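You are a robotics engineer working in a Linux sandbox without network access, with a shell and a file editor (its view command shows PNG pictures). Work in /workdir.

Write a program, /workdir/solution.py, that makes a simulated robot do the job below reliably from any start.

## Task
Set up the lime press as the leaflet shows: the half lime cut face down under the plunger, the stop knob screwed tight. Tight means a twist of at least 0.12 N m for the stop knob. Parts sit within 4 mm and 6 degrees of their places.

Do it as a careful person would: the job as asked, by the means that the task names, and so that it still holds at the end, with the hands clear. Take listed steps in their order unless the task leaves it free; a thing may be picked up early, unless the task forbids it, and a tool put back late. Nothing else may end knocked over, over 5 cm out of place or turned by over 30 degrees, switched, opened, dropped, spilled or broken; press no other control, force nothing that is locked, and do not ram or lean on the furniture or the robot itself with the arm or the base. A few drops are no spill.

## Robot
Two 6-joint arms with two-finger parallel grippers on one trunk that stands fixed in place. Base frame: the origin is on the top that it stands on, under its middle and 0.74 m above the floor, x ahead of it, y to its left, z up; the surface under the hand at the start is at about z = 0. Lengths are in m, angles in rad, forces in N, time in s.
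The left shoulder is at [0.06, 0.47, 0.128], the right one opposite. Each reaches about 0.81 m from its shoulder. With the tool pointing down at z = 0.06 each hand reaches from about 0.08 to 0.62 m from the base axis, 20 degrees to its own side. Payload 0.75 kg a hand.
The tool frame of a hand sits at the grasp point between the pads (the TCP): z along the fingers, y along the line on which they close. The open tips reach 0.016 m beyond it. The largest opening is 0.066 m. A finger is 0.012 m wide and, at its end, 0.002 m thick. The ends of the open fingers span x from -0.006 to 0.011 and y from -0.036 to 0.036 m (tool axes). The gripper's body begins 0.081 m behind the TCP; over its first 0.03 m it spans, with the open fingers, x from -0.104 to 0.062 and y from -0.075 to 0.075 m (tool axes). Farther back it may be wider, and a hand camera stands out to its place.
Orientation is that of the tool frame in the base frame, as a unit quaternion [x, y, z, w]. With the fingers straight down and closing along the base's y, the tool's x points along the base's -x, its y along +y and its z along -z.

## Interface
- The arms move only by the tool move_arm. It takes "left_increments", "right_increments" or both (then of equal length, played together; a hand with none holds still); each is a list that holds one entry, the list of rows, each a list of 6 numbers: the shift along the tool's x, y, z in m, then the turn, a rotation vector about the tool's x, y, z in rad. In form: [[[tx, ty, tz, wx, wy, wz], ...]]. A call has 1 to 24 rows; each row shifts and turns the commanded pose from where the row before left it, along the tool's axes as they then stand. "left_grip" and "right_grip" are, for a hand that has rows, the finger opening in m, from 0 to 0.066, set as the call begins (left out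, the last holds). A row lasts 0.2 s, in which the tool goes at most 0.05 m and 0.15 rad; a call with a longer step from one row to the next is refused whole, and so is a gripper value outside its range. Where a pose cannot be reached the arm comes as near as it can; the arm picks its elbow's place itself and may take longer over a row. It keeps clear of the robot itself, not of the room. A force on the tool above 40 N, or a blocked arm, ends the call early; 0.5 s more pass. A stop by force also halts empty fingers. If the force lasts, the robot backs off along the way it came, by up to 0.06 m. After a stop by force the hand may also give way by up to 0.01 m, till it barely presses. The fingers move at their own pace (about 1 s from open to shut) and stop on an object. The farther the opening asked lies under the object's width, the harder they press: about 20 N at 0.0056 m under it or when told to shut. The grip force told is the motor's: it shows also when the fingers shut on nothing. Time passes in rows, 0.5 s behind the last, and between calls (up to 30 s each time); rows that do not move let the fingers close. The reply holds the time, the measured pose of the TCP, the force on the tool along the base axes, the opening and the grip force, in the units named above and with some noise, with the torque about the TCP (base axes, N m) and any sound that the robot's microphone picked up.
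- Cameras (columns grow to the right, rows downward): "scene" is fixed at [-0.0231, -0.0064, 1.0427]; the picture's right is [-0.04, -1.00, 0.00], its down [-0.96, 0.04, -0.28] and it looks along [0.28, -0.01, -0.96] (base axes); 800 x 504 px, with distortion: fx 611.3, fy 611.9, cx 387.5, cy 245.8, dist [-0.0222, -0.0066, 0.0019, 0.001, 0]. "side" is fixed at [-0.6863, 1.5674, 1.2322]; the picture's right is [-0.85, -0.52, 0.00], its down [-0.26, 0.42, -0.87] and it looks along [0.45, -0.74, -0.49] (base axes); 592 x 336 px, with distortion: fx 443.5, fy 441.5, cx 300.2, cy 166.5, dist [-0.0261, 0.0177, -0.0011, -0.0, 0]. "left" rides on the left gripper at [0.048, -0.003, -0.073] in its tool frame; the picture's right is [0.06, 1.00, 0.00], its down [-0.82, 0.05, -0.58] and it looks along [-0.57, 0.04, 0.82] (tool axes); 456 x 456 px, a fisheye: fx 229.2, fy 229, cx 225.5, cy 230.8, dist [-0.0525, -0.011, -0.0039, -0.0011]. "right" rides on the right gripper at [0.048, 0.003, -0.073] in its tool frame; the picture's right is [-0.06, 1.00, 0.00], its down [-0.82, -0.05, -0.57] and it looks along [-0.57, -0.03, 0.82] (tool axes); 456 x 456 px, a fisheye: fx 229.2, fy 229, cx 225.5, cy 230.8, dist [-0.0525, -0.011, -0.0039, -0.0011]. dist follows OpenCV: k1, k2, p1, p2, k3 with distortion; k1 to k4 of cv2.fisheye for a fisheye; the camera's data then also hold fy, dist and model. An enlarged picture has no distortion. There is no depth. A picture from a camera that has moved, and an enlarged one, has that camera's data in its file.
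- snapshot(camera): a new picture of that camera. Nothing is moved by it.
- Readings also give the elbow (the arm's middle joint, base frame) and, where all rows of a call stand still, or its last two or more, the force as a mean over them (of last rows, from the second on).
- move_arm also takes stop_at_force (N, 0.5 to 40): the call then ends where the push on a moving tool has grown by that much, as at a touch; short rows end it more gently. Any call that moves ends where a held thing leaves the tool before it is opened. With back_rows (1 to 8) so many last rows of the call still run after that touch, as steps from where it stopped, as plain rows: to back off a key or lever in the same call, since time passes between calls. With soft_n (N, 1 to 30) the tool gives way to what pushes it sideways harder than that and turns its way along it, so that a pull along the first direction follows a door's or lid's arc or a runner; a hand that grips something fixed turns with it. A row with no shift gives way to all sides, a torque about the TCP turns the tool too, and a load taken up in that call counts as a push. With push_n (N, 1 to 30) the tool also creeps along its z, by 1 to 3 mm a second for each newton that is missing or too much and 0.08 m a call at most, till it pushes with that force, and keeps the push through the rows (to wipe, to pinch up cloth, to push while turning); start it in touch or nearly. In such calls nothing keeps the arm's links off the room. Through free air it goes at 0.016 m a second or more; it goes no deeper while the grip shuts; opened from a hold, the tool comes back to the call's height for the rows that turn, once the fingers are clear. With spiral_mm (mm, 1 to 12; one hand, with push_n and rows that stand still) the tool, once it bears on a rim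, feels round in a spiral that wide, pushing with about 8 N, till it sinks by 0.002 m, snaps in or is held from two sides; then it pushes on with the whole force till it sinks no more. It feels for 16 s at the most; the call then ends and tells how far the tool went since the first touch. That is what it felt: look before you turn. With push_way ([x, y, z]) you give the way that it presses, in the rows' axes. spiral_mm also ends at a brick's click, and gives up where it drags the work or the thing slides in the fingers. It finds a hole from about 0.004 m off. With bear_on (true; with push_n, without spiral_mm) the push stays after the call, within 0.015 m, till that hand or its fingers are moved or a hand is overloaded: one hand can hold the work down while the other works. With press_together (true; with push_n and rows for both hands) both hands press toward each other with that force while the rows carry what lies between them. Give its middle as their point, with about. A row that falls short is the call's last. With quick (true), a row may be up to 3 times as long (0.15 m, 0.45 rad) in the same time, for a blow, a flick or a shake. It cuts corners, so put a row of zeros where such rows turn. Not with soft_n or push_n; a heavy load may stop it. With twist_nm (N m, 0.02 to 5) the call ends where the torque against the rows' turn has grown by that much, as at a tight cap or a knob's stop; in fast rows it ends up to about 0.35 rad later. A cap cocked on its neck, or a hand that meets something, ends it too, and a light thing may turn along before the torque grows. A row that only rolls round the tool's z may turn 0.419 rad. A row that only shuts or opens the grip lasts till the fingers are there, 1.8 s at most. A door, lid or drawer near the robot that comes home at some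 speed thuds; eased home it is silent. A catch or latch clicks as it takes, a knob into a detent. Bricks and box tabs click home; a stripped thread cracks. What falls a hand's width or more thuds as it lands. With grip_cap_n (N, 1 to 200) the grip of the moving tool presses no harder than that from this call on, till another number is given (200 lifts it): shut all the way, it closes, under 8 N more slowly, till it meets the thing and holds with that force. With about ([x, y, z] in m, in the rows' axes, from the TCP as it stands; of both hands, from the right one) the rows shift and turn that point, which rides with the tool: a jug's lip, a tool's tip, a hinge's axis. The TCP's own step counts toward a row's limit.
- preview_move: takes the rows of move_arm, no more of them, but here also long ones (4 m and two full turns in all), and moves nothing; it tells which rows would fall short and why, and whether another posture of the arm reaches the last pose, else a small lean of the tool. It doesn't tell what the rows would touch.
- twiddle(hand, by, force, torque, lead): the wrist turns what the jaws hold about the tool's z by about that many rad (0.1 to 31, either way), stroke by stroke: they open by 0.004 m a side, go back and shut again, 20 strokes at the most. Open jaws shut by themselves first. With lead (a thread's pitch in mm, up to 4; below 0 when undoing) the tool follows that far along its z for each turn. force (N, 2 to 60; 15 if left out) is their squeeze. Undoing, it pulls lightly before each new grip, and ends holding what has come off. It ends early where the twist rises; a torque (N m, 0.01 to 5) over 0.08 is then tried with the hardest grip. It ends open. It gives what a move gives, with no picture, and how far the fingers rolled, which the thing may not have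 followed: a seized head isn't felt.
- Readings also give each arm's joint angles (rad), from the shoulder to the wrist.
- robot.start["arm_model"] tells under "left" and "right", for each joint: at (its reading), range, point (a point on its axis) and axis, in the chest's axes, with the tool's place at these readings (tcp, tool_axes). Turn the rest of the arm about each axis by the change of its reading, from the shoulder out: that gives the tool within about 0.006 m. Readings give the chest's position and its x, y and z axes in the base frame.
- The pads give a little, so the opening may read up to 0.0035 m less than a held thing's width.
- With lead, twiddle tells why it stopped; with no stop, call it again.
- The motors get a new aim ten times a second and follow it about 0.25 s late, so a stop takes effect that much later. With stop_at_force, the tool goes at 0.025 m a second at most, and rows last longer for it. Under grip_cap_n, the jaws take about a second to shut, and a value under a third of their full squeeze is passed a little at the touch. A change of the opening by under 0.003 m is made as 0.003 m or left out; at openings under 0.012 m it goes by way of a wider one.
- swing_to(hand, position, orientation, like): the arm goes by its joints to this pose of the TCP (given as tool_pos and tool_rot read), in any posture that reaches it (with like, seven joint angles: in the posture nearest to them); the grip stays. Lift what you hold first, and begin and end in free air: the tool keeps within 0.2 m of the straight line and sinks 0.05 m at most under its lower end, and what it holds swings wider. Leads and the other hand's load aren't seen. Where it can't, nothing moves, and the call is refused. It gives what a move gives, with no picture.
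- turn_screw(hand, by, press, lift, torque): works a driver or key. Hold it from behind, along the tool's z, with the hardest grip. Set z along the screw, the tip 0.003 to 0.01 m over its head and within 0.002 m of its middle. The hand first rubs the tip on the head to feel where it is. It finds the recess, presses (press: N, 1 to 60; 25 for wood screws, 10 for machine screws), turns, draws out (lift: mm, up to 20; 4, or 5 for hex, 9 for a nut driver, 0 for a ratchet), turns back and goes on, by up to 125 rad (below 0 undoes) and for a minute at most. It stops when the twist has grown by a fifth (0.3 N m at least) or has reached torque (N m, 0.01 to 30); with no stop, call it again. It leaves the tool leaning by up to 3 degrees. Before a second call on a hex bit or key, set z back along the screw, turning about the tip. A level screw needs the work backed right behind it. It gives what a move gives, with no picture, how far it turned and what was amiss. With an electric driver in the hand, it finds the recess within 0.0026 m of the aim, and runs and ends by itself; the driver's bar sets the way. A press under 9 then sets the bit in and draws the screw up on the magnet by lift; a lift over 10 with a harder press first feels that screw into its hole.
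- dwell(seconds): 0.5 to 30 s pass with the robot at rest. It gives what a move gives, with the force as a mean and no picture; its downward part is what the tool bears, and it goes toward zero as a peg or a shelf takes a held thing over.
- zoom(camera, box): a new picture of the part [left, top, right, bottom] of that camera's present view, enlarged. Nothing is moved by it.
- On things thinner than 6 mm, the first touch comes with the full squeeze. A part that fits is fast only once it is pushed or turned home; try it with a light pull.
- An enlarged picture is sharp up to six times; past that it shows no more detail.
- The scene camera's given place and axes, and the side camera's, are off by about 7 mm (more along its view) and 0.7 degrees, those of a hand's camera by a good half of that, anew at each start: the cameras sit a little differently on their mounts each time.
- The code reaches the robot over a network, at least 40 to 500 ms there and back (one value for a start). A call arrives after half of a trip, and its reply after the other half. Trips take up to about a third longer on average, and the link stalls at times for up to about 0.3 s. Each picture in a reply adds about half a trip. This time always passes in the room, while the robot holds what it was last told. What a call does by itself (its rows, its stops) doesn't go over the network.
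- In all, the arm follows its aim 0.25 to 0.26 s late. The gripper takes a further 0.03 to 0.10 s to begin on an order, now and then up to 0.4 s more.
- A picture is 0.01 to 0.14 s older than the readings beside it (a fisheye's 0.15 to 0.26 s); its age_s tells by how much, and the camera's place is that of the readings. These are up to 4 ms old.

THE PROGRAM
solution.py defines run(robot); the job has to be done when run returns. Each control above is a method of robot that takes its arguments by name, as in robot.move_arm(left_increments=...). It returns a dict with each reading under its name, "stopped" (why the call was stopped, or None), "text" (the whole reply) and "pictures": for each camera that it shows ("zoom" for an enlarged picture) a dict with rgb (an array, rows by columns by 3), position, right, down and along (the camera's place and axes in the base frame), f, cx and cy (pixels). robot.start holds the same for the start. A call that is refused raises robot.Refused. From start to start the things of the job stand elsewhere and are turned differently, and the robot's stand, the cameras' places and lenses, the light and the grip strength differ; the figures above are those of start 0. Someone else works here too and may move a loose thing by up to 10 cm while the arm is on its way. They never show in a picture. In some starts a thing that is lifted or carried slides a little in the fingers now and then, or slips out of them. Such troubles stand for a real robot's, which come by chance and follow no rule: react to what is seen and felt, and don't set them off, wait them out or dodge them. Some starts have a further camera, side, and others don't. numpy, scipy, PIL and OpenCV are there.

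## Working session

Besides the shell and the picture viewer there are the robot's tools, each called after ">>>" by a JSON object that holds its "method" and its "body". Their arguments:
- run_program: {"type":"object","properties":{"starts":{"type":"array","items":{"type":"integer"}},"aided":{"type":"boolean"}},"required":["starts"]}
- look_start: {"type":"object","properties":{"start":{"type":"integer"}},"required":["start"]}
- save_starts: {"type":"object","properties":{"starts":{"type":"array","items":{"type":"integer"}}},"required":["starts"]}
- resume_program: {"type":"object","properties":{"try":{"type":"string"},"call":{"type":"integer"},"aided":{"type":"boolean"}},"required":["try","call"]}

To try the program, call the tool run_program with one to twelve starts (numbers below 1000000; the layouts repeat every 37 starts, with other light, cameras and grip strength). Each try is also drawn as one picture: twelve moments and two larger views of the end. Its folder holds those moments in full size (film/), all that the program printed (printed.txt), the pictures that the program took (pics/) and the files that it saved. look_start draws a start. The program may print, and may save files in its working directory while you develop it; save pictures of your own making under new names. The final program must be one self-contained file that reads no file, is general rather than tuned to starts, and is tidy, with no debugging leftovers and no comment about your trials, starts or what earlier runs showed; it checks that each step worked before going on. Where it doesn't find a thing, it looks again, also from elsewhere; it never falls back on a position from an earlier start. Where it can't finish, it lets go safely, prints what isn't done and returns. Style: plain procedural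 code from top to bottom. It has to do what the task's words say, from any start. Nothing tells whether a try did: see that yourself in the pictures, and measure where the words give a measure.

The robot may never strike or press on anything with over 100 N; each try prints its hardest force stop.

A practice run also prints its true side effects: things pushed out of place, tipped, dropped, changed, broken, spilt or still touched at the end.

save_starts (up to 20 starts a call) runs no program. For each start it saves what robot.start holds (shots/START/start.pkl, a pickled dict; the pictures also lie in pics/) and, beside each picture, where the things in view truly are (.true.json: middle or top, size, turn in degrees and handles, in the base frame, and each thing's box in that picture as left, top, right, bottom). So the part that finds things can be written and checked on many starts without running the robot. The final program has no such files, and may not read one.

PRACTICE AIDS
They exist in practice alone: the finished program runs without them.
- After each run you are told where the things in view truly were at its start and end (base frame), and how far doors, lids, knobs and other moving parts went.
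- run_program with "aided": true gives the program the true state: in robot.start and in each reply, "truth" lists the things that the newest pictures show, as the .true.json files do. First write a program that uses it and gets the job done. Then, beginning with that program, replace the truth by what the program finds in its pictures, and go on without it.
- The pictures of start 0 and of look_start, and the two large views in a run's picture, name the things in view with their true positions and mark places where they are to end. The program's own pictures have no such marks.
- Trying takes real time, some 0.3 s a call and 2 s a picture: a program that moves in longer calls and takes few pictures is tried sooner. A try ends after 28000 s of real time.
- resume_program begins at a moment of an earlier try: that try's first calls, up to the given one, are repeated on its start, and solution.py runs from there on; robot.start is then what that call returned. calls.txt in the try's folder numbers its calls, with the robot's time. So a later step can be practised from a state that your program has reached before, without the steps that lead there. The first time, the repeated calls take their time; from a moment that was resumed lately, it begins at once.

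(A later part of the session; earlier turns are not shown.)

```bash
cd /workdir/dev && cat p05_belief.py p06_move.py p07_room.py
```

```text
# ---------------------------------------------------------------- what is known: one Kalman filter
# It holds each arm's joint offsets, the slack that these leave at the hand, the scene camera and the things.

BLOCKS = ["left", "left slack", "right", "right slack", "scene"] + list(SHAPES)
SLACK = doubt_of(1.2 * MM, 0.3 * DEG)
ON_TABLE = doubt_of((8 * MM, 8 * MM, 0.1 * MM), (0.03 * DEG, 0.03 * DEG, 4 * DEG))
belief = {}
spread = np.zeros((6 * len(BLOCKS), 6 * len(BLOCKS)))
arms = {}
now = {}


def block(name):
    return slice(6 * BLOCKS.index(name), 6 * BLOCKS.index(name) + 6)


def believe(name, value, doubt):
    """Starts anew with one block."""
    belief[name] = value
    spread[block(name), :] = spread[:, block(name)] = 0
    spread[block(name), block(name)] = doubt


def loosen(name, doubt):
    spread[block(name), block(name)] += doubt


def tie(name, links):
    """Lets a block share the doubt of links @ state."""
    mix = np.eye(len(spread))
    mix[block(name)] += links
    spread[:] = mix @ spread @ mix.T


def forget_slack(hand, distance):
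    """The slack changes as the arm moves on."""
    kept, name = np.exp(-distance / 0.25), hand + " slack"
    belief[name] *= kept
    spread[block(name), :] *= kept
    spread[:, block(name)] *= kept
    loosen(name, (1 - kept**2) * SLACK)


def learn(links, step, before, after):
    """Takes in that links @ state is off by step, and is now known with the doubt after instead of before."""
    gain = spread @ links.T @ np.linalg.inv(before)
    spread[:] += gain @ (after - before) @ gain.T
    for name, value in belief.items():
        change = gain[block(name)] @ step
        belief[name] = nudged(value, change) if value.ndim == 2 else value + change


def joints(hand):
    """The joint readings, made finer with the reading of the tool's place."""
    q = np.array(now["reading"][hand + "_joint angles"])[[0, 1, 3, 4, 5, 6]] * READ_SIGNS[hand]
    miss = now["reading"][hand + "_tool_pos"] - tool_at(hand, q)[:3, 3]
    return q + np.linalg.pinv(jacobian(hand, q)[:3]) @ miss


def true_tool(hand, q=None):
    return nudged(tool_at(hand, (joints(hand) if q is None else q) + belief[hand]), belief[hand + " slack"])


def joints_for(hand, tool):
    """The joint readings at which the tool truly has this pose."""
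    return joints_at(hand, nudged(tool, -belief[hand + " slack"])) - belief[hand]


def opening(hand):
    return now["reading"][hand + "_gripper_width"]


def true_camera(camera):
    return belief["scene"] if camera == "scene" else true_tool(camera) @ arms[camera]["mount"]


def links_of(camera, name):
    """How the state moves a thing as this camera sees it."""
    pivot = belief["scene"] if camera == "scene" else true_tool(camera)
    lever = -np.eye(6)
    lever[:3, 3:] = np.cross(pivot[:3, 3] - belief[name][:3, 3], np.eye(3))
    links = np.zeros((6, len(spread)))
    links[:, block(name)] = np.eye(6)
    if camera == "scene":
        links[:, block("scene")] = lever
    else:
        links[:, block(camera)] = lever @ jacobian(camera, joints(camera) + belief[camera])
        links[:, block(camera + " slack")] = lever
    return links


def begin(robot):
    """Sets up the filter, and finds where each hand's camera sits from the fingers in its first picture."""
    now.clear()
    belief.clear()
    now.update(robot=robot, reading=robot.start, room=[], placed=[])
    believe("scene", camera_pose(robot.start["pictures"]["scene"]), doubt_of((5 * MM, 5 * MM, 9 * MM), 0.6 * DEG))
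    offsets = np.diag([0.8, 1.2, 1.8, 4.5, 1.8, 4.0]) * DEG
    offsets[0, 3] = -0.39 * offsets[3, 3]
    for hand in SHOULDER:
        believe(hand, np.zeros(6), offsets @ offsets.T)
        believe(hand + " slack", np.zeros(6), SLACK)
        picture = robot.start["pictures"].get(hand) or robot.snapshot(camera=hand)["pictures"][hand]
        mount = inverse(true_tool(hand)) @ camera_pose(picture)
        fingers = {"lines": np.concatenate(at_fingers(FINGER_EDGES, opening(hand))), "faint": 0.05}
        seen = fit([view_of(picture, mount)], fingers, np.eye(4), doubt_of(5 * MM, 0.3 * DEG), 30)[0]
        arms[hand] = {"mount": inverse(seen) @ mount, "command": joints(hand), "trim": np.zeros(6), "held": None}


# ---------------------------------------------------------------- moving

def friction_band(hand, q):
    """How far each joint's command has to lead before it turns backward, and forward."""
    reach = np.linalg.norm((links_at(hand, q)[1] - SHOULDER[hand])[:2])
    return -np.array([3.5, 2 + 52 * reach, 14, 2, 4, 2.5]) / 1000, np.array([3.5, 0, 0, 2, 4, 2.5]) / 1000


def steps_between(hand, a, b, pace):
    """Joint angles from a (left out) to b, at most pace apart at the tool."""
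    way = gap(tool_at(hand, b), tool_at(hand, a))
    count = int(max(np.linalg.norm(way[:3]), 0.3 * np.linalg.norm(b - a), 0.3 * np.linalg.norm(way[3:])) / pace) + 1
    return list(np.linspace(a, b, count + 1)[1:])


def send(hand, commands, **options):
    """Plays joint commands as rows. Gives whether they ran to the end."""
    arm = arms[hand]
    poses = [tool_at(hand, arm["command"])]
    for a, b in zip([arm["command"]] + commands, commands):
        poses += [tool_at(hand, q) for q in steps_between(hand, a, b, 42 * MM)]
    steps = [inverse(a) @ b for a, b in zip(poses, poses[1:])]
    rows = [np.r_[step[:3, 3], vector_of(step[:3, :3])].tolist() for step in steps] + [[0.0] * 6]
    arm["command"] = (commands or [arm["command"]])[-1]
    for first in range(0, len(rows), 24):
        now["reading"] = now["robot"].move_arm(**{hand + "_increments": [rows[first:first + 24]]}, **options)
        if now["reading"]["stopped"]:
            break
    astray = gap(tool_at(hand, arm["command"]), tool_at(hand, joints(hand)))
    if now["reading"]["stopped"] or np.linalg.norm(astray[:3]) > 0.045 or np.linalg.norm(astray[3:]) > 0.12:
        arm.update(command=joints(hand), trim=np.zeros(6))
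        return False
    return True


def follow(hand, path, touching=False, **options):
    """Moves through joint readings, leading each joint by its friction, and learns from where it comes to rest."""
    arm, start = arms[hand], joints(hand)
    lead, commands = arm["command"] - start, []
    for before, q in zip([start] + path, path):
        back, forth = friction_band(hand, q) + arm["trim"]
        lead = np.clip(lead + 12 * (q - before), back, forth)
        commands.append(q + lead)
    through = send(hand, commands, **options)
    end = joints(hand)
    forget_slack(hand, 0.3 * np.linalg.norm(end - start))
    if through and not touching:
        lag, last_way = arm["command"] - end, path[-1] - ([start] + path)[-2]
        sliding = (np.abs(end - start) > 0.004) & (np.abs(last_way) > 0.002) & ((end - start) * last_way > 0)
        change = np.where(sliding, 0.7 * (lag - np.where(last_way > 0, forth, back)), lag - np.clip(lag, back, forth))
        arm["trim"] = np.clip(arm["trim"] + change, -0.02, 0.02)
    return through


def straight(hand, start, goal, pace):
    """Joint readings along the straight way between two tool poses."""
    way = gap(goal, start)
    count = int(max(np.linalg.norm(way[:3]), 0.3 * np.linalg.norm(way[3:])) / pace) + 1
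    return [joints_for(hand, nudged(start, way * (i + 1) / count)) for i in range(count)]


def glide(hand, goal, pace=8 * MM, **options):
    return follow(hand, straight(hand, true_tool(hand), goal, pace), **options)


def settle(hand, goal, within, tries=3):
    """Brings the tool to rest at a pose. It always comes from above, so that the joints slide rather than jerk."""
    above = shifted(goal, 6 * MM * UP)
    for _ in range(tries):
        tool = true_tool(hand)
        miss = gap(goal, tool)
        if np.linalg.norm(miss[:3]) < within and np.linalg.norm(miss[3:]) < 14 * within:
            return True
        path = straight(hand, tool, above, 5 * MM)
        if not follow(hand, path + path[-1:] + straight(hand, above, goal, 2.1 * MM)):
            return False
    return np.linalg.norm(gap(goal, true_tool(hand))[:3]) < 3 * within


def set_fingers(hand, width, force=200):
    """Opens or shuts the fingers, and waits till they rest."""
    for _ in range(4):
        before = opening(hand)
        send(hand, [arms[hand]["command"]] * 3, grip_cap_n=force, **{hand + "_grip": float(np.clip(width, 0, 0.066))})
        if abs(opening(hand) - before) < 0.4 * MM or abs(opening(hand) - width) < 1 * MM:
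            break


# ---------------------------------------------------------------- keeping clear

# Upright solids in mm: x of the middle, half lengths in x and y, a radius round these, and the height.
BODIES = {
    "base": [(0, 87.5, 57.5, 0, 16.5), (0, 0, 0, 32.2, 23.7), (-65.2, 0, 0, 5, 180), (65.2, 0, 0, 5, 183)],
    "board": [(0, 130, 110, 0, 10)],
    "glass": [(0, 0, 0, 26, 60)],
    "collar": [(0, 0, 0, 29, 22)],
    "strainer": [(0, 0, 0, 29, 18)],
    "lime": [(0, 0, 0, 22.5, 25.5)],
    "bar": [(0, 65, 0, 12, 29.4), (0, 0, 0, 20, 64)],
    "knob": [(0, 0, 0, 14, 28)],
}
TABLE_AND_ROBOT = [(pose_of((0, 0, -0.1)), (0, 2000, 2000, 0, 100)), (np.eye(4), (0, 0, 0, 70, 1200))] + [
    (pose_of(at * [1, 1, 0]), body) for at in SHOULDER.values() for body in ((0, 0, 0, 112, 25), (0, 0, 0, 75, 180))]


def tapered(near, far, spacing=9):
    """Points on the faces of a box between two rectangles, each given as z, x from, x to, y from, y to in mm."""
    ends = np.array([near, far], float)
    sizes = np.abs([ends[:, 2] - ends[:, 1], ends[:, 4] - ends[:, 3], ends[::-1, 0] - ends[:, 0]]).max(axis=1)
    grid = np.stack(np.meshgrid(*[np.linspace(0, 1, int(size / spacing) + 2) for size in sizes]), -1).reshape(-1, 3)
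    u, v, w = grid[((grid == 0) | (grid == 1)).any(axis=1)].T
    z, x0, x1, y0, y1 = (ends[0] + w[:, None] * (ends[1] - ends[0])).T
    return np.c_[x0 + u * (x1 - x0), y0 + v * (y1 - y0), z] * MM


FINGER_SKIN = np.concatenate([tapered((16, -6, 6, 0, 2.5), (-4, -13, 13, 1, 9), 5),
                              tapered((-4, -13, 13, 1, 9), (-45, -27, 28, 4, 23)),
                              tapered((-45, -28, 29, 0, 23), (-81, -21, 21, 0, 23), 12)])
HAND_SKIN = np.concatenate([tapered((-79, -21, 21, -75, 75), (-106, -34, 34, -75, 75)),
                            tapered((-68, 42, 62, -10, 10), (-93, 20, 64, -10, 10)),
                            tapered((-92, -108, -30, -23, 23), (-147, -108, -30, -23, 23), 12),
                            tapered((-100, -35, 35, -35, 35), (-135, -35, 35, -35, 35), 12),
                            tapered((-135, -45, 45, -45, 45), (-235, -45, 45, -45, 45), 14)])


def solids(leaving_out=(), also=()):
    """The known things and the room, as rows for distances()."""
    held = [arm["held"][0] for arm in arms.values() if arm["held"]]
    things = [(belief[name], body) for name in BODIES for body in BODIES[name]
              if name in belief and name not in leaving_out and name not in held]
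    things += TABLE_AND_ROBOT + now["room"] + list(also)
    frames = [inverse(pose @ pose_of(np.array([body[0], 0, body[4] / 2]) * MM))[:3] for pose, body in things]
    return np.array(frames, np.float32), (np.array([body[1:] for _, body in things]) * MM).astype(np.float32)


def distances(things, points):
    """From each solid to each point."""
    frames, sizes = things
    x, y, z = np.abs(frames[:, :, :3] @ points.T.astype(np.float32) + frames[:, :, 3:]).transpose(1, 0, 2)
    x, y, z = x - sizes[:, :1], y - sizes[:, 1:2], z - sizes[:, 3:] / 2
    out = np.sqrt(np.maximum(x, 0)**2 + np.maximum(y, 0)**2) + np.minimum(np.maximum(x, y), 0) - sizes[:, 2:3]
    return np.sqrt(np.maximum(out, 0)**2 + np.maximum(z, 0)**2) + np.minimum(np.maximum(out, z), 0)


def skin_of(name):
    """Points round the solids of a thing, in its own frame."""
    ways = np.array([(np.cos(a), np.sin(a)) for a in np.arange(0.5, 16) * np.pi / 8])
    return np.array([(x + half_x * reach * np.sign(u) + radius * u, half_y * np.sign(v) + radius * v, z)
                     for x, half_x, half_y, radius, top in BODIES[name] for u, v in ways
                     for z in np.linspace(0, top, 3) for reach in ((0.4, 0.7, 1) if half_x else (1,))]) * MM


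def hand_skin(width, held=None):
    return np.concatenate([HAND_SKIN] + at_fingers(FINGER_SKIN, width)
                          + ([carry(held[1], skin_of(held[0]))] if held else []))


def clearances(hand, q, skin, things):
    """The room between the arm and each solid, beyond an allowance that grows away from the fingertips."""
    elbow, wrist, _, _ = links_at(hand, q + belief[hand])
    points = np.concatenate([carry(true_tool(hand, q), skin), np.linspace(wrist, elbow, 10)])
    allowance = np.r_[0.04 * np.linalg.norm(skin - 15 * MM * UP, axis=1), np.full(10, 50 * MM)]
    return (distances(things, points) - allowance).min(axis=1)


def joint_room(q):
    return np.minimum(q - JOINT_LOW, JOINT_HIGH - q)


def awkwardness(hand, tools, skin, things):
    """About 1 for each solid or joint limit that leaves no room at one of these poses; far more for a collision."""
    postures = [joints_for(hand, tool) for tool in tools]
    limits = np.min([joint_room(q) for q in postures], axis=0)
    if limits.min() < 0:
        return 1e6
    room = np.min([clearances(hand, q, skin, things) for q in postures], axis=0)
    return np.exp(-limits / 0.08).sum() + np.exp(-room / (4 * MM)).sum() + 0.3 * np.exp(-room / (15 * MM)).sum()
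```

```bash
cd /workdir/dev && cat p08_see.py p09_travel.py p10_survey.py
```

```text
# ---------------------------------------------------------------- looking

LEAST_SHARE = {"base": 0.6, "board": 0.7, "glass": 0.45, "collar": 0.5, "strainer": 0.5, "lime": 0.5, "bar": 0.5,
               "knob": 0.5}


def take(camera, box=None):
    """A new picture, or an enlarged part of one, as a view."""
    if box is None:
        picture = now["robot"].snapshot(camera=camera)["pictures"][camera]
    else:
        picture = now["robot"].zoom(camera=camera, box=box)["pictures"]["zoom"]
    view = dict(view_of(picture, true_camera(camera)), camera=camera)
    for finger in at_fingers(FINGER_HULL, opening(camera)) if camera in arms else ():
        cover(view, carry(true_tool(camera), finger))
    return view


def close_up(view, point, radius):
    """An enlarged picture of so much round a point of this view."""
    rows, cols = view["open"].shape
    half = np.clip(radius * view["f"] / np.linalg.norm(point - view["pose"][:3, 3]), rows / 12, rows / 4.6)
    half = np.array([half * cols / rows, half])
    middle = np.clip(project(view, point), half + 1, [cols, rows] - half - 2)
    return take(view["camera"], [int(v) for v in np.r_[middle - half, middle + half]])


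def aim(view, name):
    """Brings a view up to what is now believed, ready for fitting this thing."""
    for hand, arm in arms.items():
        if arm["held"]:
            belief[arm["held"][0]] = true_tool(hand) @ arm["held"][1]
    view["pose"] = true_camera(view["camera"])
    view["blockers"] = [({"pieces": SHAPES["base"]["pieces"][1:]} if other == "base" else SHAPES[other], belief[other])
                        for other in SHAPES if other in belief and other not in (name, "board")
                        and np.linalg.norm(gap(belief[other], belief[name])[:3]) < 0.22]


def look(view, name, tries=0):
    """Fits a thing where it should be in the view and, if it is there, learns from it."""
    aim(view, name)
    links = links_of(view["camera"], name)
    before = links @ spread @ links.T
    trust = np.linalg.inv(before)
    pose, share, information = fit([view], SHAPES[name], belief[name], before, tries)
    if share < LEAST_SHARE[name]:
        return False
    sight = np.r_[pose[:3, 3] - view["pose"][:3, 3], 0, 0, 0] * (0.003 if name in ("base", "board") else 0.012)
    error = doubt_of(0.3 * MM, 0.25 * DEG) + np.outer(sight, sight)
    damping = np.linalg.inv(np.eye(6) + (information - trust) @ error)
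    after = np.linalg.inv(trust + damping @ (information - trust))
    learn(links, after @ damping @ information @ gap(pose, belief[name]), before, (after + after.T) / 2)
    return True


def look_at_held(view, hand):
    """Measures how the held thing sits in the fingers."""
    name = arms[hand]["held"][0]
    aim(view, name)
    axes = np.kron(np.eye(2), true_tool(hand)[:3, :3])
    for slip, tries in ((1, 0), (3, 30)):
        turn = np.array([2, 4 * slip, 2]) * (0.15 * slip if name == "lime" else 1)
        doubt = doubt_of(np.array([2 * slip, 1, 2 * slip]) * MM, turn * DEG)
        pose, share, _ = fit([view], SHAPES[name], belief[name], axes @ doubt @ axes.T, tries)
        if share > LEAST_SHARE[name] + 0.15 * (not tries):
            arms[hand]["held"] = name, inverse(true_tool(hand)) @ pose
            return True
    return False


def rest_on_top(name):
    """Takes in that a loose part rests on the board or the table, and flat unless it leans on an edge."""
    pose = belief[name]
    downhill = -unit(UP - pose[:3, 2] * pose[2, 2])
    lowest = min((carry(pose, piece["at"] + z * UP) + r * downhill
                  for piece in SHAPES[name]["pieces"] for r, z in piece.get("corners", ())), key=lambda point: point[2])
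    edge = footprint(belief["board"], BODIES["board"][0], pose[:2, 3])
    level = 10 * MM * (edge < -5 * MM or edge < 5 * MM < lowest[2])
    off = {top: footprint(belief[top], BODIES[top][0], carry(pose, skin_of(name))[:, :2]).min() > 3 * MM
           for top in ("board", "base")}
    links = np.zeros((3, len(spread)))
    if off["base"] and (level or off["board"]):
        links[:, block(name)] = np.eye(6)[2:5]
        miss = np.r_[level - pose[2, 3], np.cross(pose[:3, 2], UP)[:2]]
        error = np.array([0.2 * MM, 0.2 * DEG, 0.2 * DEG])
    else:
        links[0, block(name)] = np.r_[UP, np.cross(lowest - pose[:3, 3], UP)]
        links, miss, error = links[:1], np.array([-lowest[2]]), np.array([0.5 * MM])
    if abs(miss[0]) < (12 if off["base"] else 6) * MM and pose[2, 2] > (0.95 if len(miss) > 1 else 0.8):
        before = links @ spread @ links.T
        after = np.linalg.inv(np.linalg.inv(before) + np.diag(error**-2))
        learn(links, after @ (miss / error**2), before, after)


def follow_base(view, play):
    """Looks at the base, which may have been pushed by so much, and takes along what stands on it."""
    riders = {name: inverse(belief["base"]) @ belief[name] for name in now["placed"]}
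    loosen("base", doubt_of((play, play, 0), (0, 0, 12 * play)))
    seen = look(view, "base", 12)
    for name, pose in riders.items():
        belief[name] = belief["base"] @ pose
    return seen


def suppose(camera, name, pose, doubt):
    """Starts anew with a thing whose place on the table is known only as this camera sees it."""
    believe(name, pose, doubt)
    links = links_of(camera, name)
    links[:, block(name)] = 0
    tie(name, -np.diag([1, 1, 0, 0, 0, 1]) @ links)


# ---------------------------------------------------------------- finding things by colour

CELL = 2 * MM
GRID = np.stack(np.meshgrid(np.arange(-0.04, 0.8, CELL), np.arange(-0.76, 0.44, CELL), indexing="ij"), axis=-1)
LYING = doubt_of((6 * MM, 6 * MM, 5 * MM), (12 * DEG, 12 * DEG, 6 * DEG))


def from_above(view, height):
    """The view laid on the level at this height: green over red, green over blue and brightness, as logarithms
    from those of the wooden top, and where it shows anything."""
    pixels = project(view, np.dstack([GRID, np.full(GRID.shape[:2], height)]))
    shown = in_sight(view, pixels)
    flat = cv2.GaussianBlur(sampled(view["rgb"], pixels).astype(np.float32), (0, 0), 1)
    red, green, blue = np.log(flat + 8).transpose(2, 0, 1)
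    tones = np.array([green - red, green - blue, green])
    wood = shown & (tones[0] < np.percentile(tones[0][shown], 20) + 0.05)
    return *(tones - np.median(tones[:, wood], axis=1)[:, None, None]), shown


def footprint(pose, body, points):
    """How far points on the table lie outside an upright solid."""
    x, half_x, half_y, radius, _ = np.array(body) * MM
    offset = np.abs((points - pose[:2, 3]) @ rot_z(heading(pose[:3, 0]))[:2, :2] - [x, 0]) - [half_x, half_y]
    return np.linalg.norm(np.maximum(offset, 0), axis=-1) + np.minimum(offset.max(axis=-1), 0) - radius


def colour_match(view, name):
    """Where the view, seen from above, has the colour of this thing and shows no other known one."""
    level = {"board": 10, "base": 16, "glass": 35, "bar": 32}.get(name, 20) * MM
    green, yellow, bright, free = from_above(view, level)
    grey = (green > 0.08) & (green < 0.27) & (yellow < -0.1)
    board, tint = np.zeros_like(free), (0.19, -0.26)
    if "board" in belief and name != "board":
        board = footprint(belief["board"], BODIES["board"][0], GRID) < 0
        if (board & free & grey).any():
            tint = [np.median(tone[board & free & grey]) for tone in (green, yellow)]
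    glassy = cv2.GaussianBlur(np.clip(green - yellow * tint[0] / tint[1], -0.03, 0.08), (0, 0), 1.5)
    glassy -= np.clip(cv2.blur(np.minimum(glassy, 0.03), (61, 61)), 0, None)
    _, labels, stats, _ = cv2.connectedComponentsWithStats((bright < -0.45).astype(np.uint8))
    match = {
        "board": grey & (np.abs(bright) < 0.27),
        "base": (green > 0.25) & (yellow < 0.2),
        "lime": (green > 0.2) & (yellow > 0.25),
        "collar": (green < 0.15) & (yellow > 0.25),
        "bar": (green > 0.3) & (yellow < 0.2) | (green < -0.13),
        "knob": (labels > 0) & (stats[labels, cv2.CC_STAT_AREA] * CELL**2 < 0.002),
        "strainer": (bright > -0.55) & (yellow < -0.1) & (green < np.where(board, tint[0] - 0.03, 0.2)),
        "glass": (bright > -0.4) & (glassy > 0.022) & (green < 0.36) & (yellow < 0.1),
    }[name] & free
    eye = view["pose"][:3, 3]
    grounds = ("board",) if name in ("bar", "glass", "strainer") else ("board", "base")
    others = [(belief[other], body) for other in BODIES if other in belief and other not in (name, *grounds)
              for body in BODIES[other]]
    for pose, body in others + now["room"] + TABLE_AND_ROBOT[1:]:
        for height in (pose[2, 3], pose[2, 3] + min(body[4] * MM, 0.2)):
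            match &= footprint(pose, body, eye[:2] + (GRID - eye[:2]) * (eye[2] - height) / (eye[2] - level)) > 3 * MM
    return match.astype(np.float32)


def spots(match, body):
    """The few poses on the table at which the match best fills a solid's footprint but not its surroundings."""
    reach = int((np.hypot(body[1], body[2]) + body[3] + 25) * MM / CELL)
    near = np.stack(np.indices((2 * reach + 1,) * 2), axis=-1) * CELL - reach * CELL
    turns = np.arange(0, 180, 4) * DEG if body[1] else [0]
    scores = []
    for turn in turns:
        outside = footprint(pose_of(rot=rot_z(turn)), body, near)
        core, ring = outside < 0, (outside > 10 * MM) & (outside < 24 * MM)
        scores.append(cv2.filter2D(match, -1, (core / core.sum() - 0.7 * ring / ring.sum()).astype(np.float32)))
    best, found = cv2.GaussianBlur(np.max(scores, axis=0), (0, 0), 2), []
    while len(found) < 3 and best.max() > 0.25:
        cell = np.unravel_index(np.argmax(best), best.shape)
        found.append(pose_of([*GRID[cell], 0], rot_z(turns[np.argmax([score[cell] for score in scores])])))
        best[np.linalg.norm(GRID - GRID[cell], axis=-1) < max(reach * CELL, 35 * MM)] = 0
    return found


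def pick_out(view, name):
    """Looks for a thing all over a view, by its colour and then by its edges."""
    belief.pop(name, None)
    view["pose"] = true_camera(view["camera"])
    for pose in spots(colour_match(view, name), BODIES[name][0]):
        if name in ("board", "base"):
            suppose(view["camera"], name, pose, ON_TABLE)
        else:
            edge = footprint(belief["board"], BODIES["board"][0], pose[:2, 3]) if "board" in belief else 1
            suppose(view["camera"], name, shifted(pose, np.interp(edge, (-0.01, 0.03), (0.01, 0)) * UP), LYING)
        size = np.abs(skin_of(name)).max()
        near = view if name == "board" else close_up(view, pose[:3, 3] + 0.02 * UP, 0.8 * size + 0.03)
        if look(near, name, 30):
            if name in GRIPS and "board" in belief and "base" in belief:
                rest_on_top(name)
            return True
    belief.pop(name, None)
    return False


def map_room(view):
    """Takes the wall where the wooden top ends on the right, and the leaflet, as solids to keep clear of."""
    green, yellow, bright, shown = from_above(view, 0)
    wood = (np.abs(green) < 0.035) & (np.abs(yellow) < 0.08) & (np.abs(bright) < 0.35) & shown
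    wall = GRID[0, np.argmax(wood.sum(axis=0) > 60), 1]
    now["room"] = [(pose_of((0, wall - 0.5, 0)), (0, 2000, 500, 0, 1000))]
    paper = (bright > 0.2) & (yellow < -0.1) & shown & (GRID[..., 0] > 0.3) & (GRID[..., 1] > wall + 0.05)
    paper = cv2.morphologyEx(paper.astype(np.uint8), cv2.MORPH_CLOSE, np.ones((5, 5)))
    count, labels, stats, _ = cv2.connectedComponentsWithStats(cv2.morphologyEx(paper, cv2.MORPH_OPEN, np.ones((7, 7))))
    if count > 1 and stats[1:, cv2.CC_STAT_AREA].max() * CELL**2 > 0.01:
        sheet = GRID[labels == 1 + np.argmax(stats[1:, cv2.CC_STAT_AREA])]
        front = sheet[:, 0].min()
        right = sheet[sheet[:, 0] < front + 0.05, 1].min()
        now["room"].append((pose_of((front + 0.2, right + 0.21, 0)), (0, 200, 215, 0, 270)))


# ---------------------------------------------------------------- getting about

def anchor(hand):
    """Gives the arm its command outright, so that later rows start from a known pose."""
    q = arms[hand]["command"]
    tool = tool_at(hand, q)
    try:
        now["reading"] = now["robot"].swing_to(
            hand=hand, position=tool[:3, 3].tolist(), orientation=Rotation.from_matrix(tool[:3, :3]).as_quat().tolist(),
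            like=np.insert(q * READ_SIGNS[hand], 2, 0).tolist())
    except now["robot"].Refused:
        pass


def ways_out(hand, tool, skin, things):
    """Short straight ways up and back from a pose, as joint readings, each with the room it lacks."""
    first = joints_for(hand, tool)
    least = np.minimum(clearances(hand, first, skin, things) - 1.5 * MM, 2 * MM)
    back, found = -unit(tool[:3, 2] * [1, 1, 0] - 0.1 * tool[:3, 0] * [1, 1, 0]), [([first], 0.0)]
    for rise, retreat in [(r, b) for r in (0.02, 0.06, 0.11, 0.17) for b in (0, 0.05, 0.11)]:
        path = [first] + straight(hand, tool, shifted(tool, rise * UP + retreat * back), 12 * MM)
        if joint_room(np.array(path[1:])).min() > min(0, joint_room(first).min() - 0.02):
            found.append((path, max(np.max(least - clearances(hand, q, skin, things)) for q in path)))
    return found


def route(hand, goal):
    """Joint readings that lead to the goal: out of the present place, well above the things, and in again."""
    skin, things = hand_skin(opening(hand), arms[hand]["held"]), solids()
    raised = solids(also=[(np.eye(4), (0, 2000, 2000, 0, 62))])
    choices = []
    for out, out_lack in ways_out(hand, true_tool(hand), skin, things):
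        for back, back_lack in ways_out(hand, goal, skin, things):
            across = steps_between(hand, out[-1], back[-1], 18 * MM)
            length = 12 * MM * (len(out) + len(back)) + 18 * MM * len(across)
            choices.append((length + 100 * max(out_lack, back_lack, 0), out, across, back))
    best = None
    for cost, out, across, back in sorted(choices, key=lambda choice: choice[0]):
        if best and cost >= best[0]:
            break
        near = len(across) < 5
        room = min(clearances(hand, q, skin, things if near else raised).min() for q in [out[-1]] + across)
        cost += 100 * max((4 if near else 14) * MM - room, 0)
        if not best or cost < best[0]:
            best = cost, out[1:] + across + back[::-1][1:]
    return best[1]


def travel(hand, goal):
    return follow(hand, route(hand, goal))


def park(hand):
    """Takes the hand to its own side, where it hides nothing."""
    side = np.sign(SHOULDER[hand][1])
    goal = pose_of((0.3, 0.43 * side, 0.38), pointing(-15 * DEG * side, 12 * DEG))
    if "base" in belief:
        travel(hand, goal)
    else:
        tool = true_tool(hand)
        glide(hand, shifted(tool, max(0.29 - tool[2, 3], 0.01) * UP), 20 * MM)
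        glide(hand, goal, 25 * MM)
    anchor(hand)


def lookout(hand, point, distance, side):
    """A comfortable pose from which the hand's camera sees a point from this far, and from so far to one side."""
    skin, things = hand_skin(opening(hand), arms[hand]["held"]), solids()
    choices = []
    for turn in np.arange(-120, 121, 15) * DEG:
        for tilt in np.array([-15, 0, 15, 30]) * DEG:
            rot = pointing(heading(point - SHOULDER[hand]) + turn, tilt)
            sight = rot @ unit(np.array([-0.3, 0, 0.95]))
            tool = pose_of(point - distance * sight - rot @ arms[hand]["mount"][:3, 3], rot)
            cost = awkwardness(hand, [tool, shifted(tool, -0.02 * UP)], skin, things)
            choices.append((cost + 0.6 * abs(turn - side) + abs(tilt - 30 * DEG * abs(side)), tool))
    return min(choices, key=lambda choice: choice[0])[1]


# ---------------------------------------------------------------- the survey

def find(names, attempts=5):
    """Finds things anew: with the scene camera, then with the right hand's from several sides."""
    missing = list(names)
    for attempt in range(attempts):
        if attempt == 0:
            view = take("scene")
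        elif "board" in belief:
            middle = belief["board"][:3, 3] + [0, (0, 0.12, -0.12, 0)[attempt - 1], 0]
            travel("right", lookout("right", middle, 0.36, (0, 0.5, -0.5, 1)[attempt - 1]))
            view = take("right")
        else:
            view = take("right")
        if not now["room"]:
            map_room(view)
        for name in missing:
            belief.pop(name, None)
        missing = [name for name in missing if not pick_out(view, name)]
        if not missing:
            return True
    return False


def calibrate(hand):
    """Learns the arm's joint offsets from the base and the board, seen from three sides."""
    sure = 0
    for side in (0, 1, -1, 0.4, -0.4):
        travel(hand, lookout(hand, belief["base"][:3, 3] + 0.06 * UP, 0.26 if sure else 0.34, side))
        view = take(hand)
        for name in ("board", "base"):
            doubt = spread.copy()
            if look(view, name, 20 if sure else 60):
                if not sure:
                    spread[:] = doubt
                    look(view, name)
                sure += name == "base"
        if sure == 3:
            break
    return sure > 1


def face_threaded_post(hand):
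    """Turns the base's frame so that its x points at the post with the thread."""
    lead = 0.0
    for side in (None, 0.8, -0.8, 0):
        if side is not None:
            travel(hand, lookout(hand, belief["base"][:3, 3] + 0.14 * UP, 0.22, side))
        view = take(hand)
        look(view, "base")
        for end in (1, -1):
            top = belief["base"] @ pose_of((end * POST_X, 0, 0.15))
            near = close_up(view, carry(top, 0.02 * UP), 0.04)
            threaded, plain = (fit([near], tip, top, doubt_of(1.2 * MM, 0.5 * DEG), 12)[1] for tip in POST_TIPS)
            lead += end * (threaded - plain) * (min(threaded, plain) > 0)
        if abs(lead) > 0.35:
            break
    if lead < 0:
        belief["base"] = belief["base"] @ pose_of(rot=rot_z(np.pi))
```

```bash
cd /workdir/dev && cat p11_handle.py p12_knob.py p13_run.py
```

```text
# ---------------------------------------------------------------- taking and setting down

STACK = ["base", "glass", "collar", "strainer", "lime", "bar", "knob"]
# The height of the fingertips on each part and its width there in mm, and the squeeze in N.
GRIPS = {"glass": (44, 51.6, 10), "collar": (9.5, 58, 10), "strainer": (10, 58, 10), "lime": (4.5, 45, 4.5),
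         "bar": (45, 39.6, 18), "knob": (11, 28, 16)}
# How high each part sits over the underside of the one below, and how deep it goes into or over it, in mm.
SEATS = {"glass": (17.5, 8), "collar": (53, 7), "strainer": (14.8, 7), "lime": (13.2, 5), "bar": (25.5, 60),
         "knob": (53.3, 13)}
AZIMUTHS = np.arange(0, 360, 6) * DEG
HOVER = 35 * MM
THREAD_START = 178.3 * MM


def grip_on(name, azimuth, tilt):
    """The tool's pose in a part's frame, with the part's axis through the ends of the pads."""
    rot = pointing(azimuth, tilt)
    return pose_of(GRIPS[name][0] * MM * UP - rot @ np.array([7 * np.sin(tilt), 0, 15]) * MM, rot)


def seat_of(name):
    """Where a part of the stack belongs, going by the one below it."""
    below = belief[STACK[STACK.index(name) - 1]]
    point = carry(below, SEATS[name][0] * MM * UP)
    if name == "bar":
        point[:2] = belief["base"][:2, 3]
    if name == "knob":
        point = carry(belief["base"], (POST_X, 0, THREAD_START))
    return pose_of(point, belief["base"][:3, :3])


def costs_round(hand, pose, grip, rise, skin, things, step=1):
    """The awkwardness of a grip on a part at this pose, and above it, for each turn about the part's axis."""
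    here, costs = joints(hand), []
    for turn in AZIMUTHS[::step]:
        tool = pose @ pose_of(rot=rot_z(turn)) @ grip
        costs.append(awkwardness(hand, [tool, shifted(tool, rise * pose[:3, 2])], skin, things)
                     + 0.05 * np.linalg.norm(joints_for(hand, tool) - here))
    return np.array(costs)


def best_grip(hand, name):
    """The cost and the grip that suit best both where the part lies and where it is to go."""
    skin, choices = hand_skin(min(GRIPS[name][1] + 20, 66) * MM), []
    around, around_seat = solids(), solids([name])
    for tilt in np.arange(0, 46, 5) * DEG:
        grip = grip_on(name, 0, tilt)
        take_up = costs_round(hand, belief[name], grip, HOVER, skin, around)
        set_down = costs_round(hand, seat_of(name), grip, (SEATS[name][1] + 16) * MM, skin, around_seat)
        costs = take_up + (np.minimum(set_down, np.roll(set_down, len(AZIMUTHS) // 2)) if name == "bar" else set_down.min())
        choices.append((costs.min() + 0.6 * (tilt - 28 * DEG)**2, grip_on(name, AZIMUTHS[np.argmin(costs)], tilt)))
    return min(choices, key=lambda choice: choice[0])


def holding(hand):
    return abs(opening(hand) / MM - GRIPS[arms[hand]["held"][0]][1] + 1.5) < 4.5


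def let_go(hand):
    """Opens the fingers and draws the hand up."""
    name, held = arms[hand]["held"]
    believe(name, true_tool(hand) @ held, doubt_of(2.5 * MM, 4 * DEG))
    arms[hand]["held"] = None
    set_fingers(hand, (GRIPS[name][1] + 9) * MM)
    glide(hand, shifted(true_tool(hand), HOVER * UP), 5 * MM)


def put_back(hand):
    """Empties the hand: what it still holds is set down where it came from."""
    if holding(hand):
        goal = arms[hand]["source"] @ inverse(arms[hand]["held"][1])
        travel(hand, shifted(goal, HOVER * UP))
        lower(hand, goal, 0)
    let_go(hand)


def pick(hand, name):
    """Takes up a part in a way that lets it be set in its place."""
    _, width, force = GRIPS[name]
    set_fingers(hand, (width + 20) * MM)
    for rise, play in ((0.09, 5 * MM), (HOVER, 2 * MM)):
        cost, grip = best_grip(hand, name)
        if cost > (60 if rise == HOVER else 1e5):
            return False
        above = [belief[name] @ shifted(grip, r * UP) for r in np.linspace(rise, HOVER, 4)]
        travel(hand, next((tool for tool in above if joint_room(joints_for(hand, tool)).min() >= 0), above[-1]))
        loosen("board", doubt_of((1 * MM, 1 * MM, 0), (0, 0, 0.3 * DEG)))
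        loosen(name, doubt_of((play, play, 0.1 * play), 3 * play))
        view = take(hand)
        look(view, "board")
        if not look(view, name, 20):
            return False
        if width < 50:
            look(close_up(view, carry(belief[name], 15 * MM * UP), 0.04), name)
        rest_on_top(name)
    settle(hand, belief[name] @ shifted(grip, HOVER * UP), 2 * MM, 2)
    glide(hand, belief[name] @ shifted(grip, 6 * MM * UP), 5 * MM)
    glide(hand, belief[name] @ grip, 2.1 * MM)
    settle(hand, belief[name] @ grip, 1.4 * MM, 2)
    above = shifted(true_tool(hand), HOVER * belief[name][:3, 2])
    held = inverse(true_tool(hand)) @ belief[name]
    set_fingers(hand, 0, force)
    held[1, 3] -= carry(held, GRIPS[name][0] * MM * UP)[1]
    arms[hand].update(held=(name, held), source=belief[name])
    if not holding(hand):
        let_go(hand)
        return False
    if glide(hand, above, 5 * MM) and check_hold(hand):
        return True
    put_back(hand)
    return False


def check_hold(hand, guides=()):
    """Measures the held part, and with it the things it is to be set on, of which it has to see one."""
    name, view = arms[hand]["held"][0], take(hand)
    if not (holding(hand) and look_at_held(view, hand)):
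        return False
    seen = [guide for guide in guides if look(view, guide, 12)]
    if name in ("lime", "knob"):
        near = close_up(view, carry(belief[name], 5 * MM * UP), 0.033)
        look_at_held(near, hand)
        if seen and name == "lime":
            look(near, seen[-1])
    return holding(hand) and (bool(seen) or not guides)


def bring(hand, name):
    """Brings the held part over its seat, checking both by eye. Gives the tool's pose for the part in its seat."""
    depth, guides = SEATS[name][1] * MM, ["base"] + now["placed"][-2:]
    skin, grip = hand_skin(min(GRIPS[name][1] + 9, 66) * MM), inverse(arms[hand]["held"][1])
    step = len(AZIMUTHS) // 2 if name == "bar" else 1
    costs = costs_round(hand, seat_of(name), grip, depth + 10 * MM, skin, solids(), step)
    turn = AZIMUTHS[::step][np.argmin(costs)]
    facing = heading((seat_of(name) @ pose_of(rot=rot_z(turn)) @ grip)[:3, 1])
    for attempt in range(5):
        grip = inverse(arms[hand]["held"][1])
        if name != "bar":
            turn = facing - heading((seat_of(name) @ grip)[:3, 1])
        goal = seat_of(name) @ pose_of(rot=rot_z(turn)) @ grip
        above = shifted(goal, depth * UP + (6 if attempt else 16) * MM * UP)
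        miss = gap(above, true_tool(hand))
        if attempt > 1 and np.linalg.norm(miss[:3]) < (0.5 + 0.6 * attempt) * MM and np.linalg.norm(miss[3:]) < 2 * DEG:
            return goal
        if costs.min() > 1e5 or not (settle(hand, above, 1 * MM, 2) or holding(hand) if attempt else travel(hand, above)):
            return None
        if not check_hold(hand, guides):
            return None
    return None


def lower(hand, goal, gap_left):
    """Lowers the held part till it hangs just over its seat, and no farther than lets the fingers open."""
    skin, things = hand_skin(opening(hand) + 6 * MM), solids()
    while gap_left < 7 * MM and clearances(hand, joints_for(hand, shifted(goal, gap_left * UP)), skin, things).min() < 0:
        gap_left += 0.5 * MM
    for height in (gap_left + 6 * MM, gap_left):
        glide(hand, shifted(goal, height * UP), 2.5 * MM, touching=height < 6 * MM)
    return holding(hand)


def start_on_thread(hand, goal):
    """Presses the held knob over the post's tip, feeling round for it if need be. Tells whether it went on."""
    low = shifted(goal, -4 * MM * UP)
    glide(hand, shifted(goal, 7 * MM * UP), 2.5 * MM)
    glide(hand, low, 1.5 * MM, touching=True)
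    for radius in (0, 1.5 * MM, 2.5 * MM, 3.5 * MM):
        if radius:
            ring = [shifted(low, radius * rot_z(a)[:, 0]) for a in np.arange(20) * np.pi / 10] + [low]
            follow(hand, [joints_for(hand, pose) for pose in ring], touching=True)
        if true_tool(hand)[2, 3] < goal[2, 3] + 2.4 * MM:
            break
    return check_hold(hand, ["base"]) and abs(belief["knob"][2, 3] - seat_of("knob")[2, 3]) < 2.6 * MM


def see_in_place(hand, name, play=1 * MM):
    """Looks for a part where it belongs, and tells whether it is thereabouts."""
    view = take(hand)
    follow_base(view, play)
    seat = seat_of(name)
    if name == "knob":
        believe(name, shifted(seat, -3 * MM * UP), doubt_of((1 * MM, 1 * MM, 3 * MM), 0.5 * DEG))
        view = close_up(view, carry(seat, 12 * MM * UP), 0.035)
    else:
        facing = heading(belief[name][:3, 0]) if name in belief else heading(seat[:3, 0])
        believe(name, pose_of(seat[:3, 3], rot_z(facing)), doubt_of(3 * MM, 4 * DEG))
    tie(name, np.diag([1, 1, 1, 0, 0, 0]) @ np.eye(len(spread))[block("base")])
    return look(view, name, 20)


def is_seated(name):
    miss = belief[name][:3, 3] - seat_of(name)[:3, 3]
    high_enough = miss[2] > (-9 if name == "knob" else -2.5) * MM
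    return (np.linalg.norm(miss[:2]) < 3.6 * MM and miss[2] < 2.5 * MM and high_enough
            and angle_between(belief[name][:3, 2], UP) < (8 if name == "lime" else 5) * DEG)


def set_in_place(name):
    """Puts one part in its place with the right hand, and looks whether it sits there."""
    if not pick("right", name):
        return False
    goal = bring("right", name)
    if goal is None or not (start_on_thread("right", goal) if name == "knob" else lower("right", goal, 1.2 * MM)):
        put_back("right")
        return False
    let_go("right")
    return see_in_place("right", name) and is_seated(name)


def take_stock(name):
    """After a setback: sees where the base and this part now are. Tells whether it found both."""
    travel("right", lookout("right", belief["base"][:3, 3] + 0.08 * UP, 0.26, 0.4))
    if not follow_base(take("right"), 8 * MM):
        return False
    park("right")
    if find([name], 1):
        return True
    for side in (0.5, -0.5):
        travel("right", lookout("right", seat_of(name)[:3, 3], 0.22, side))
        if see_in_place("right", name):
            return True
    park("right")
    return find([name])


# ---------------------------------------------------------------- screwing the stop knob down

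STROKE = 2.6
TIGHT = 0.12


def screwing_pose(hand, tilt):
    """The pose at which a stroke begins: the tool's axis through the knob's head, the wrist rolled back."""
    head = carry(belief["knob"], 20 * MM * UP)
    rot = pointing(heading(head - SHOULDER[hand]), tilt) @ rot_z(-STROKE)
    return pose_of(head - 6 * MM * rot[:, 2], rot)


def screwing_plan():
    """The hand that can best turn the knob, and the least lean with which it reaches there."""
    skin, things, choices = hand_skin(44 * MM), solids(["knob"]), []
    for hand in SHOULDER:
        for tilt in np.arange(0, 25) * DEG:
            tool = screwing_pose(hand, tilt)
            cost = awkwardness(hand, [tool, shifted(tool, 25 * MM * UP)], skin, things)
            choices.append((cost + 12 * tilt + 0.3 * (hand == "left"), hand, tilt))
    return min(choices)[1:]


def roll(hand, angle, step, **options):
    """Turns the last joint alone to this angle."""
    start = arms[hand]["command"]
    count = int(abs(angle - start[5]) / step) + 1
    return send(hand, list(np.linspace(start, np.r_[start[:5], angle], count + 1)[1:]), **options)


def twist(hand, count):
    """The mean of so many readings of the torque on the last joint, with its friction."""
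    felt = []
    for _ in range(count):
        felt.append(-true_tool(hand)[:3, 2] @ now["reading"][hand + "_ft_torque"])
        send(hand, [])
    return np.mean(felt)


def bear_down(hand, depth):
    """Presses the knob down, which keeps the base from sliding and lets the hand follow the thread."""
    glide(hand, shifted(true_tool(hand), -depth * UP), 2 * MM, touching=True)


def grip_knob(hand, tilt):
    """Centres the open fingers on the knob and shuts them lightly."""
    for _ in range(4):
        if not see_in_place(hand, "knob", 2 * MM):
            return False
        goal = screwing_pose(hand, tilt)
        far = np.linalg.norm(gap(goal, true_tool(hand))[:3]) > 12 * MM
        settle(hand, goal, 0.9 * MM)
        if not far:
            break
    set_fingers(hand, 0, 12)
    return abs(opening(hand) - 27 * MM) < 4 * MM


def wring(hand, idle):
    """Turns on a little with the hardest grip. Gives the twist that this took, beyond the idle one."""
    set_fingers(hand, 0)
    bear_down(hand, 14 * MM)
    for _ in range(9):
        roll(hand, arms[hand]["command"][5] + 0.04, 0.02)
        felt = twist(hand, 5) - idle
        if felt > 1.7 * TIGHT:
            break
    return (felt + twist(hand, 5) - idle) / 2


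def screw_down(hand, tilt):
    """Turns the knob stroke by stroke, and tells whether it got tight."""
    idle = [0.04]
    for _ in range(14):
        if not grip_knob(hand, tilt):
            return False
        bear_down(hand, 8 * MM)
        while arms[hand]["command"][5] < STROKE - 0.1:
            through = roll(hand, min(arms[hand]["command"][5] + 1.3, STROKE), 0.06, twist_nm=0.06)
            felt = twist(hand, 3)
            if through and felt < 0.1:
                idle.append(felt)
                continue
            if wring(hand, np.mean(idle)) > 1.15 * TIGHT:
                return True
            break
        set_fingers(hand, 42 * MM)
        roll(hand, -STROKE, 0.13)
    return False


def tighten():
    """Screws the knob tight with the hand that suits, and takes that hand away."""
    hand, tilt = screwing_plan()
    if hand == "left":
        park("right")
        calibrate("left")
    set_fingers(hand, 42 * MM)
    travel(hand, shifted(screwing_pose(hand, tilt), 25 * MM * UP))
    tight = screw_down(hand, tilt)
    set_fingers(hand, 42 * MM)
    glide(hand, shifted(true_tool(hand), 25 * MM * UP), 5 * MM)
    park(hand)
    return tight


# ---------------------------------------------------------------- the job

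def assemble():
    """Sets the parts in their places in the leaflet's order. Gives those that it could not place."""
    setbacks = 0
    for name in STACK[1:]:
        checkpoint(name)
        while not (name in belief and is_seated(name) or set_in_place(name)):
            setbacks += 1
            if setbacks > 8 or not take_stock(name):
                return STACK[STACK.index(name):]
        now["placed"].append(name)
    return []


def run(robot):
    begin(robot)
    for hand in SHOULDER:
        park(hand)
    things = ["board", "base", "lime", "collar", "bar", "knob", "strainer", "glass"]
    if not find(things):
        print("Not done: could not find the", ", ".join(name for name in things if name not in belief))
        return
    if not calibrate("right"):
        print("Not done: the hand's camera could not make out the base")
        return
    face_threaded_post("right")
    left_over = assemble()
    if left_over:
        park("right")
        print("Not done: could not place the", ", ".join(left_over))
        return
    checkpoint("screw")
    if not tighten():
        print("Not done: the stop knob is not tight")
```

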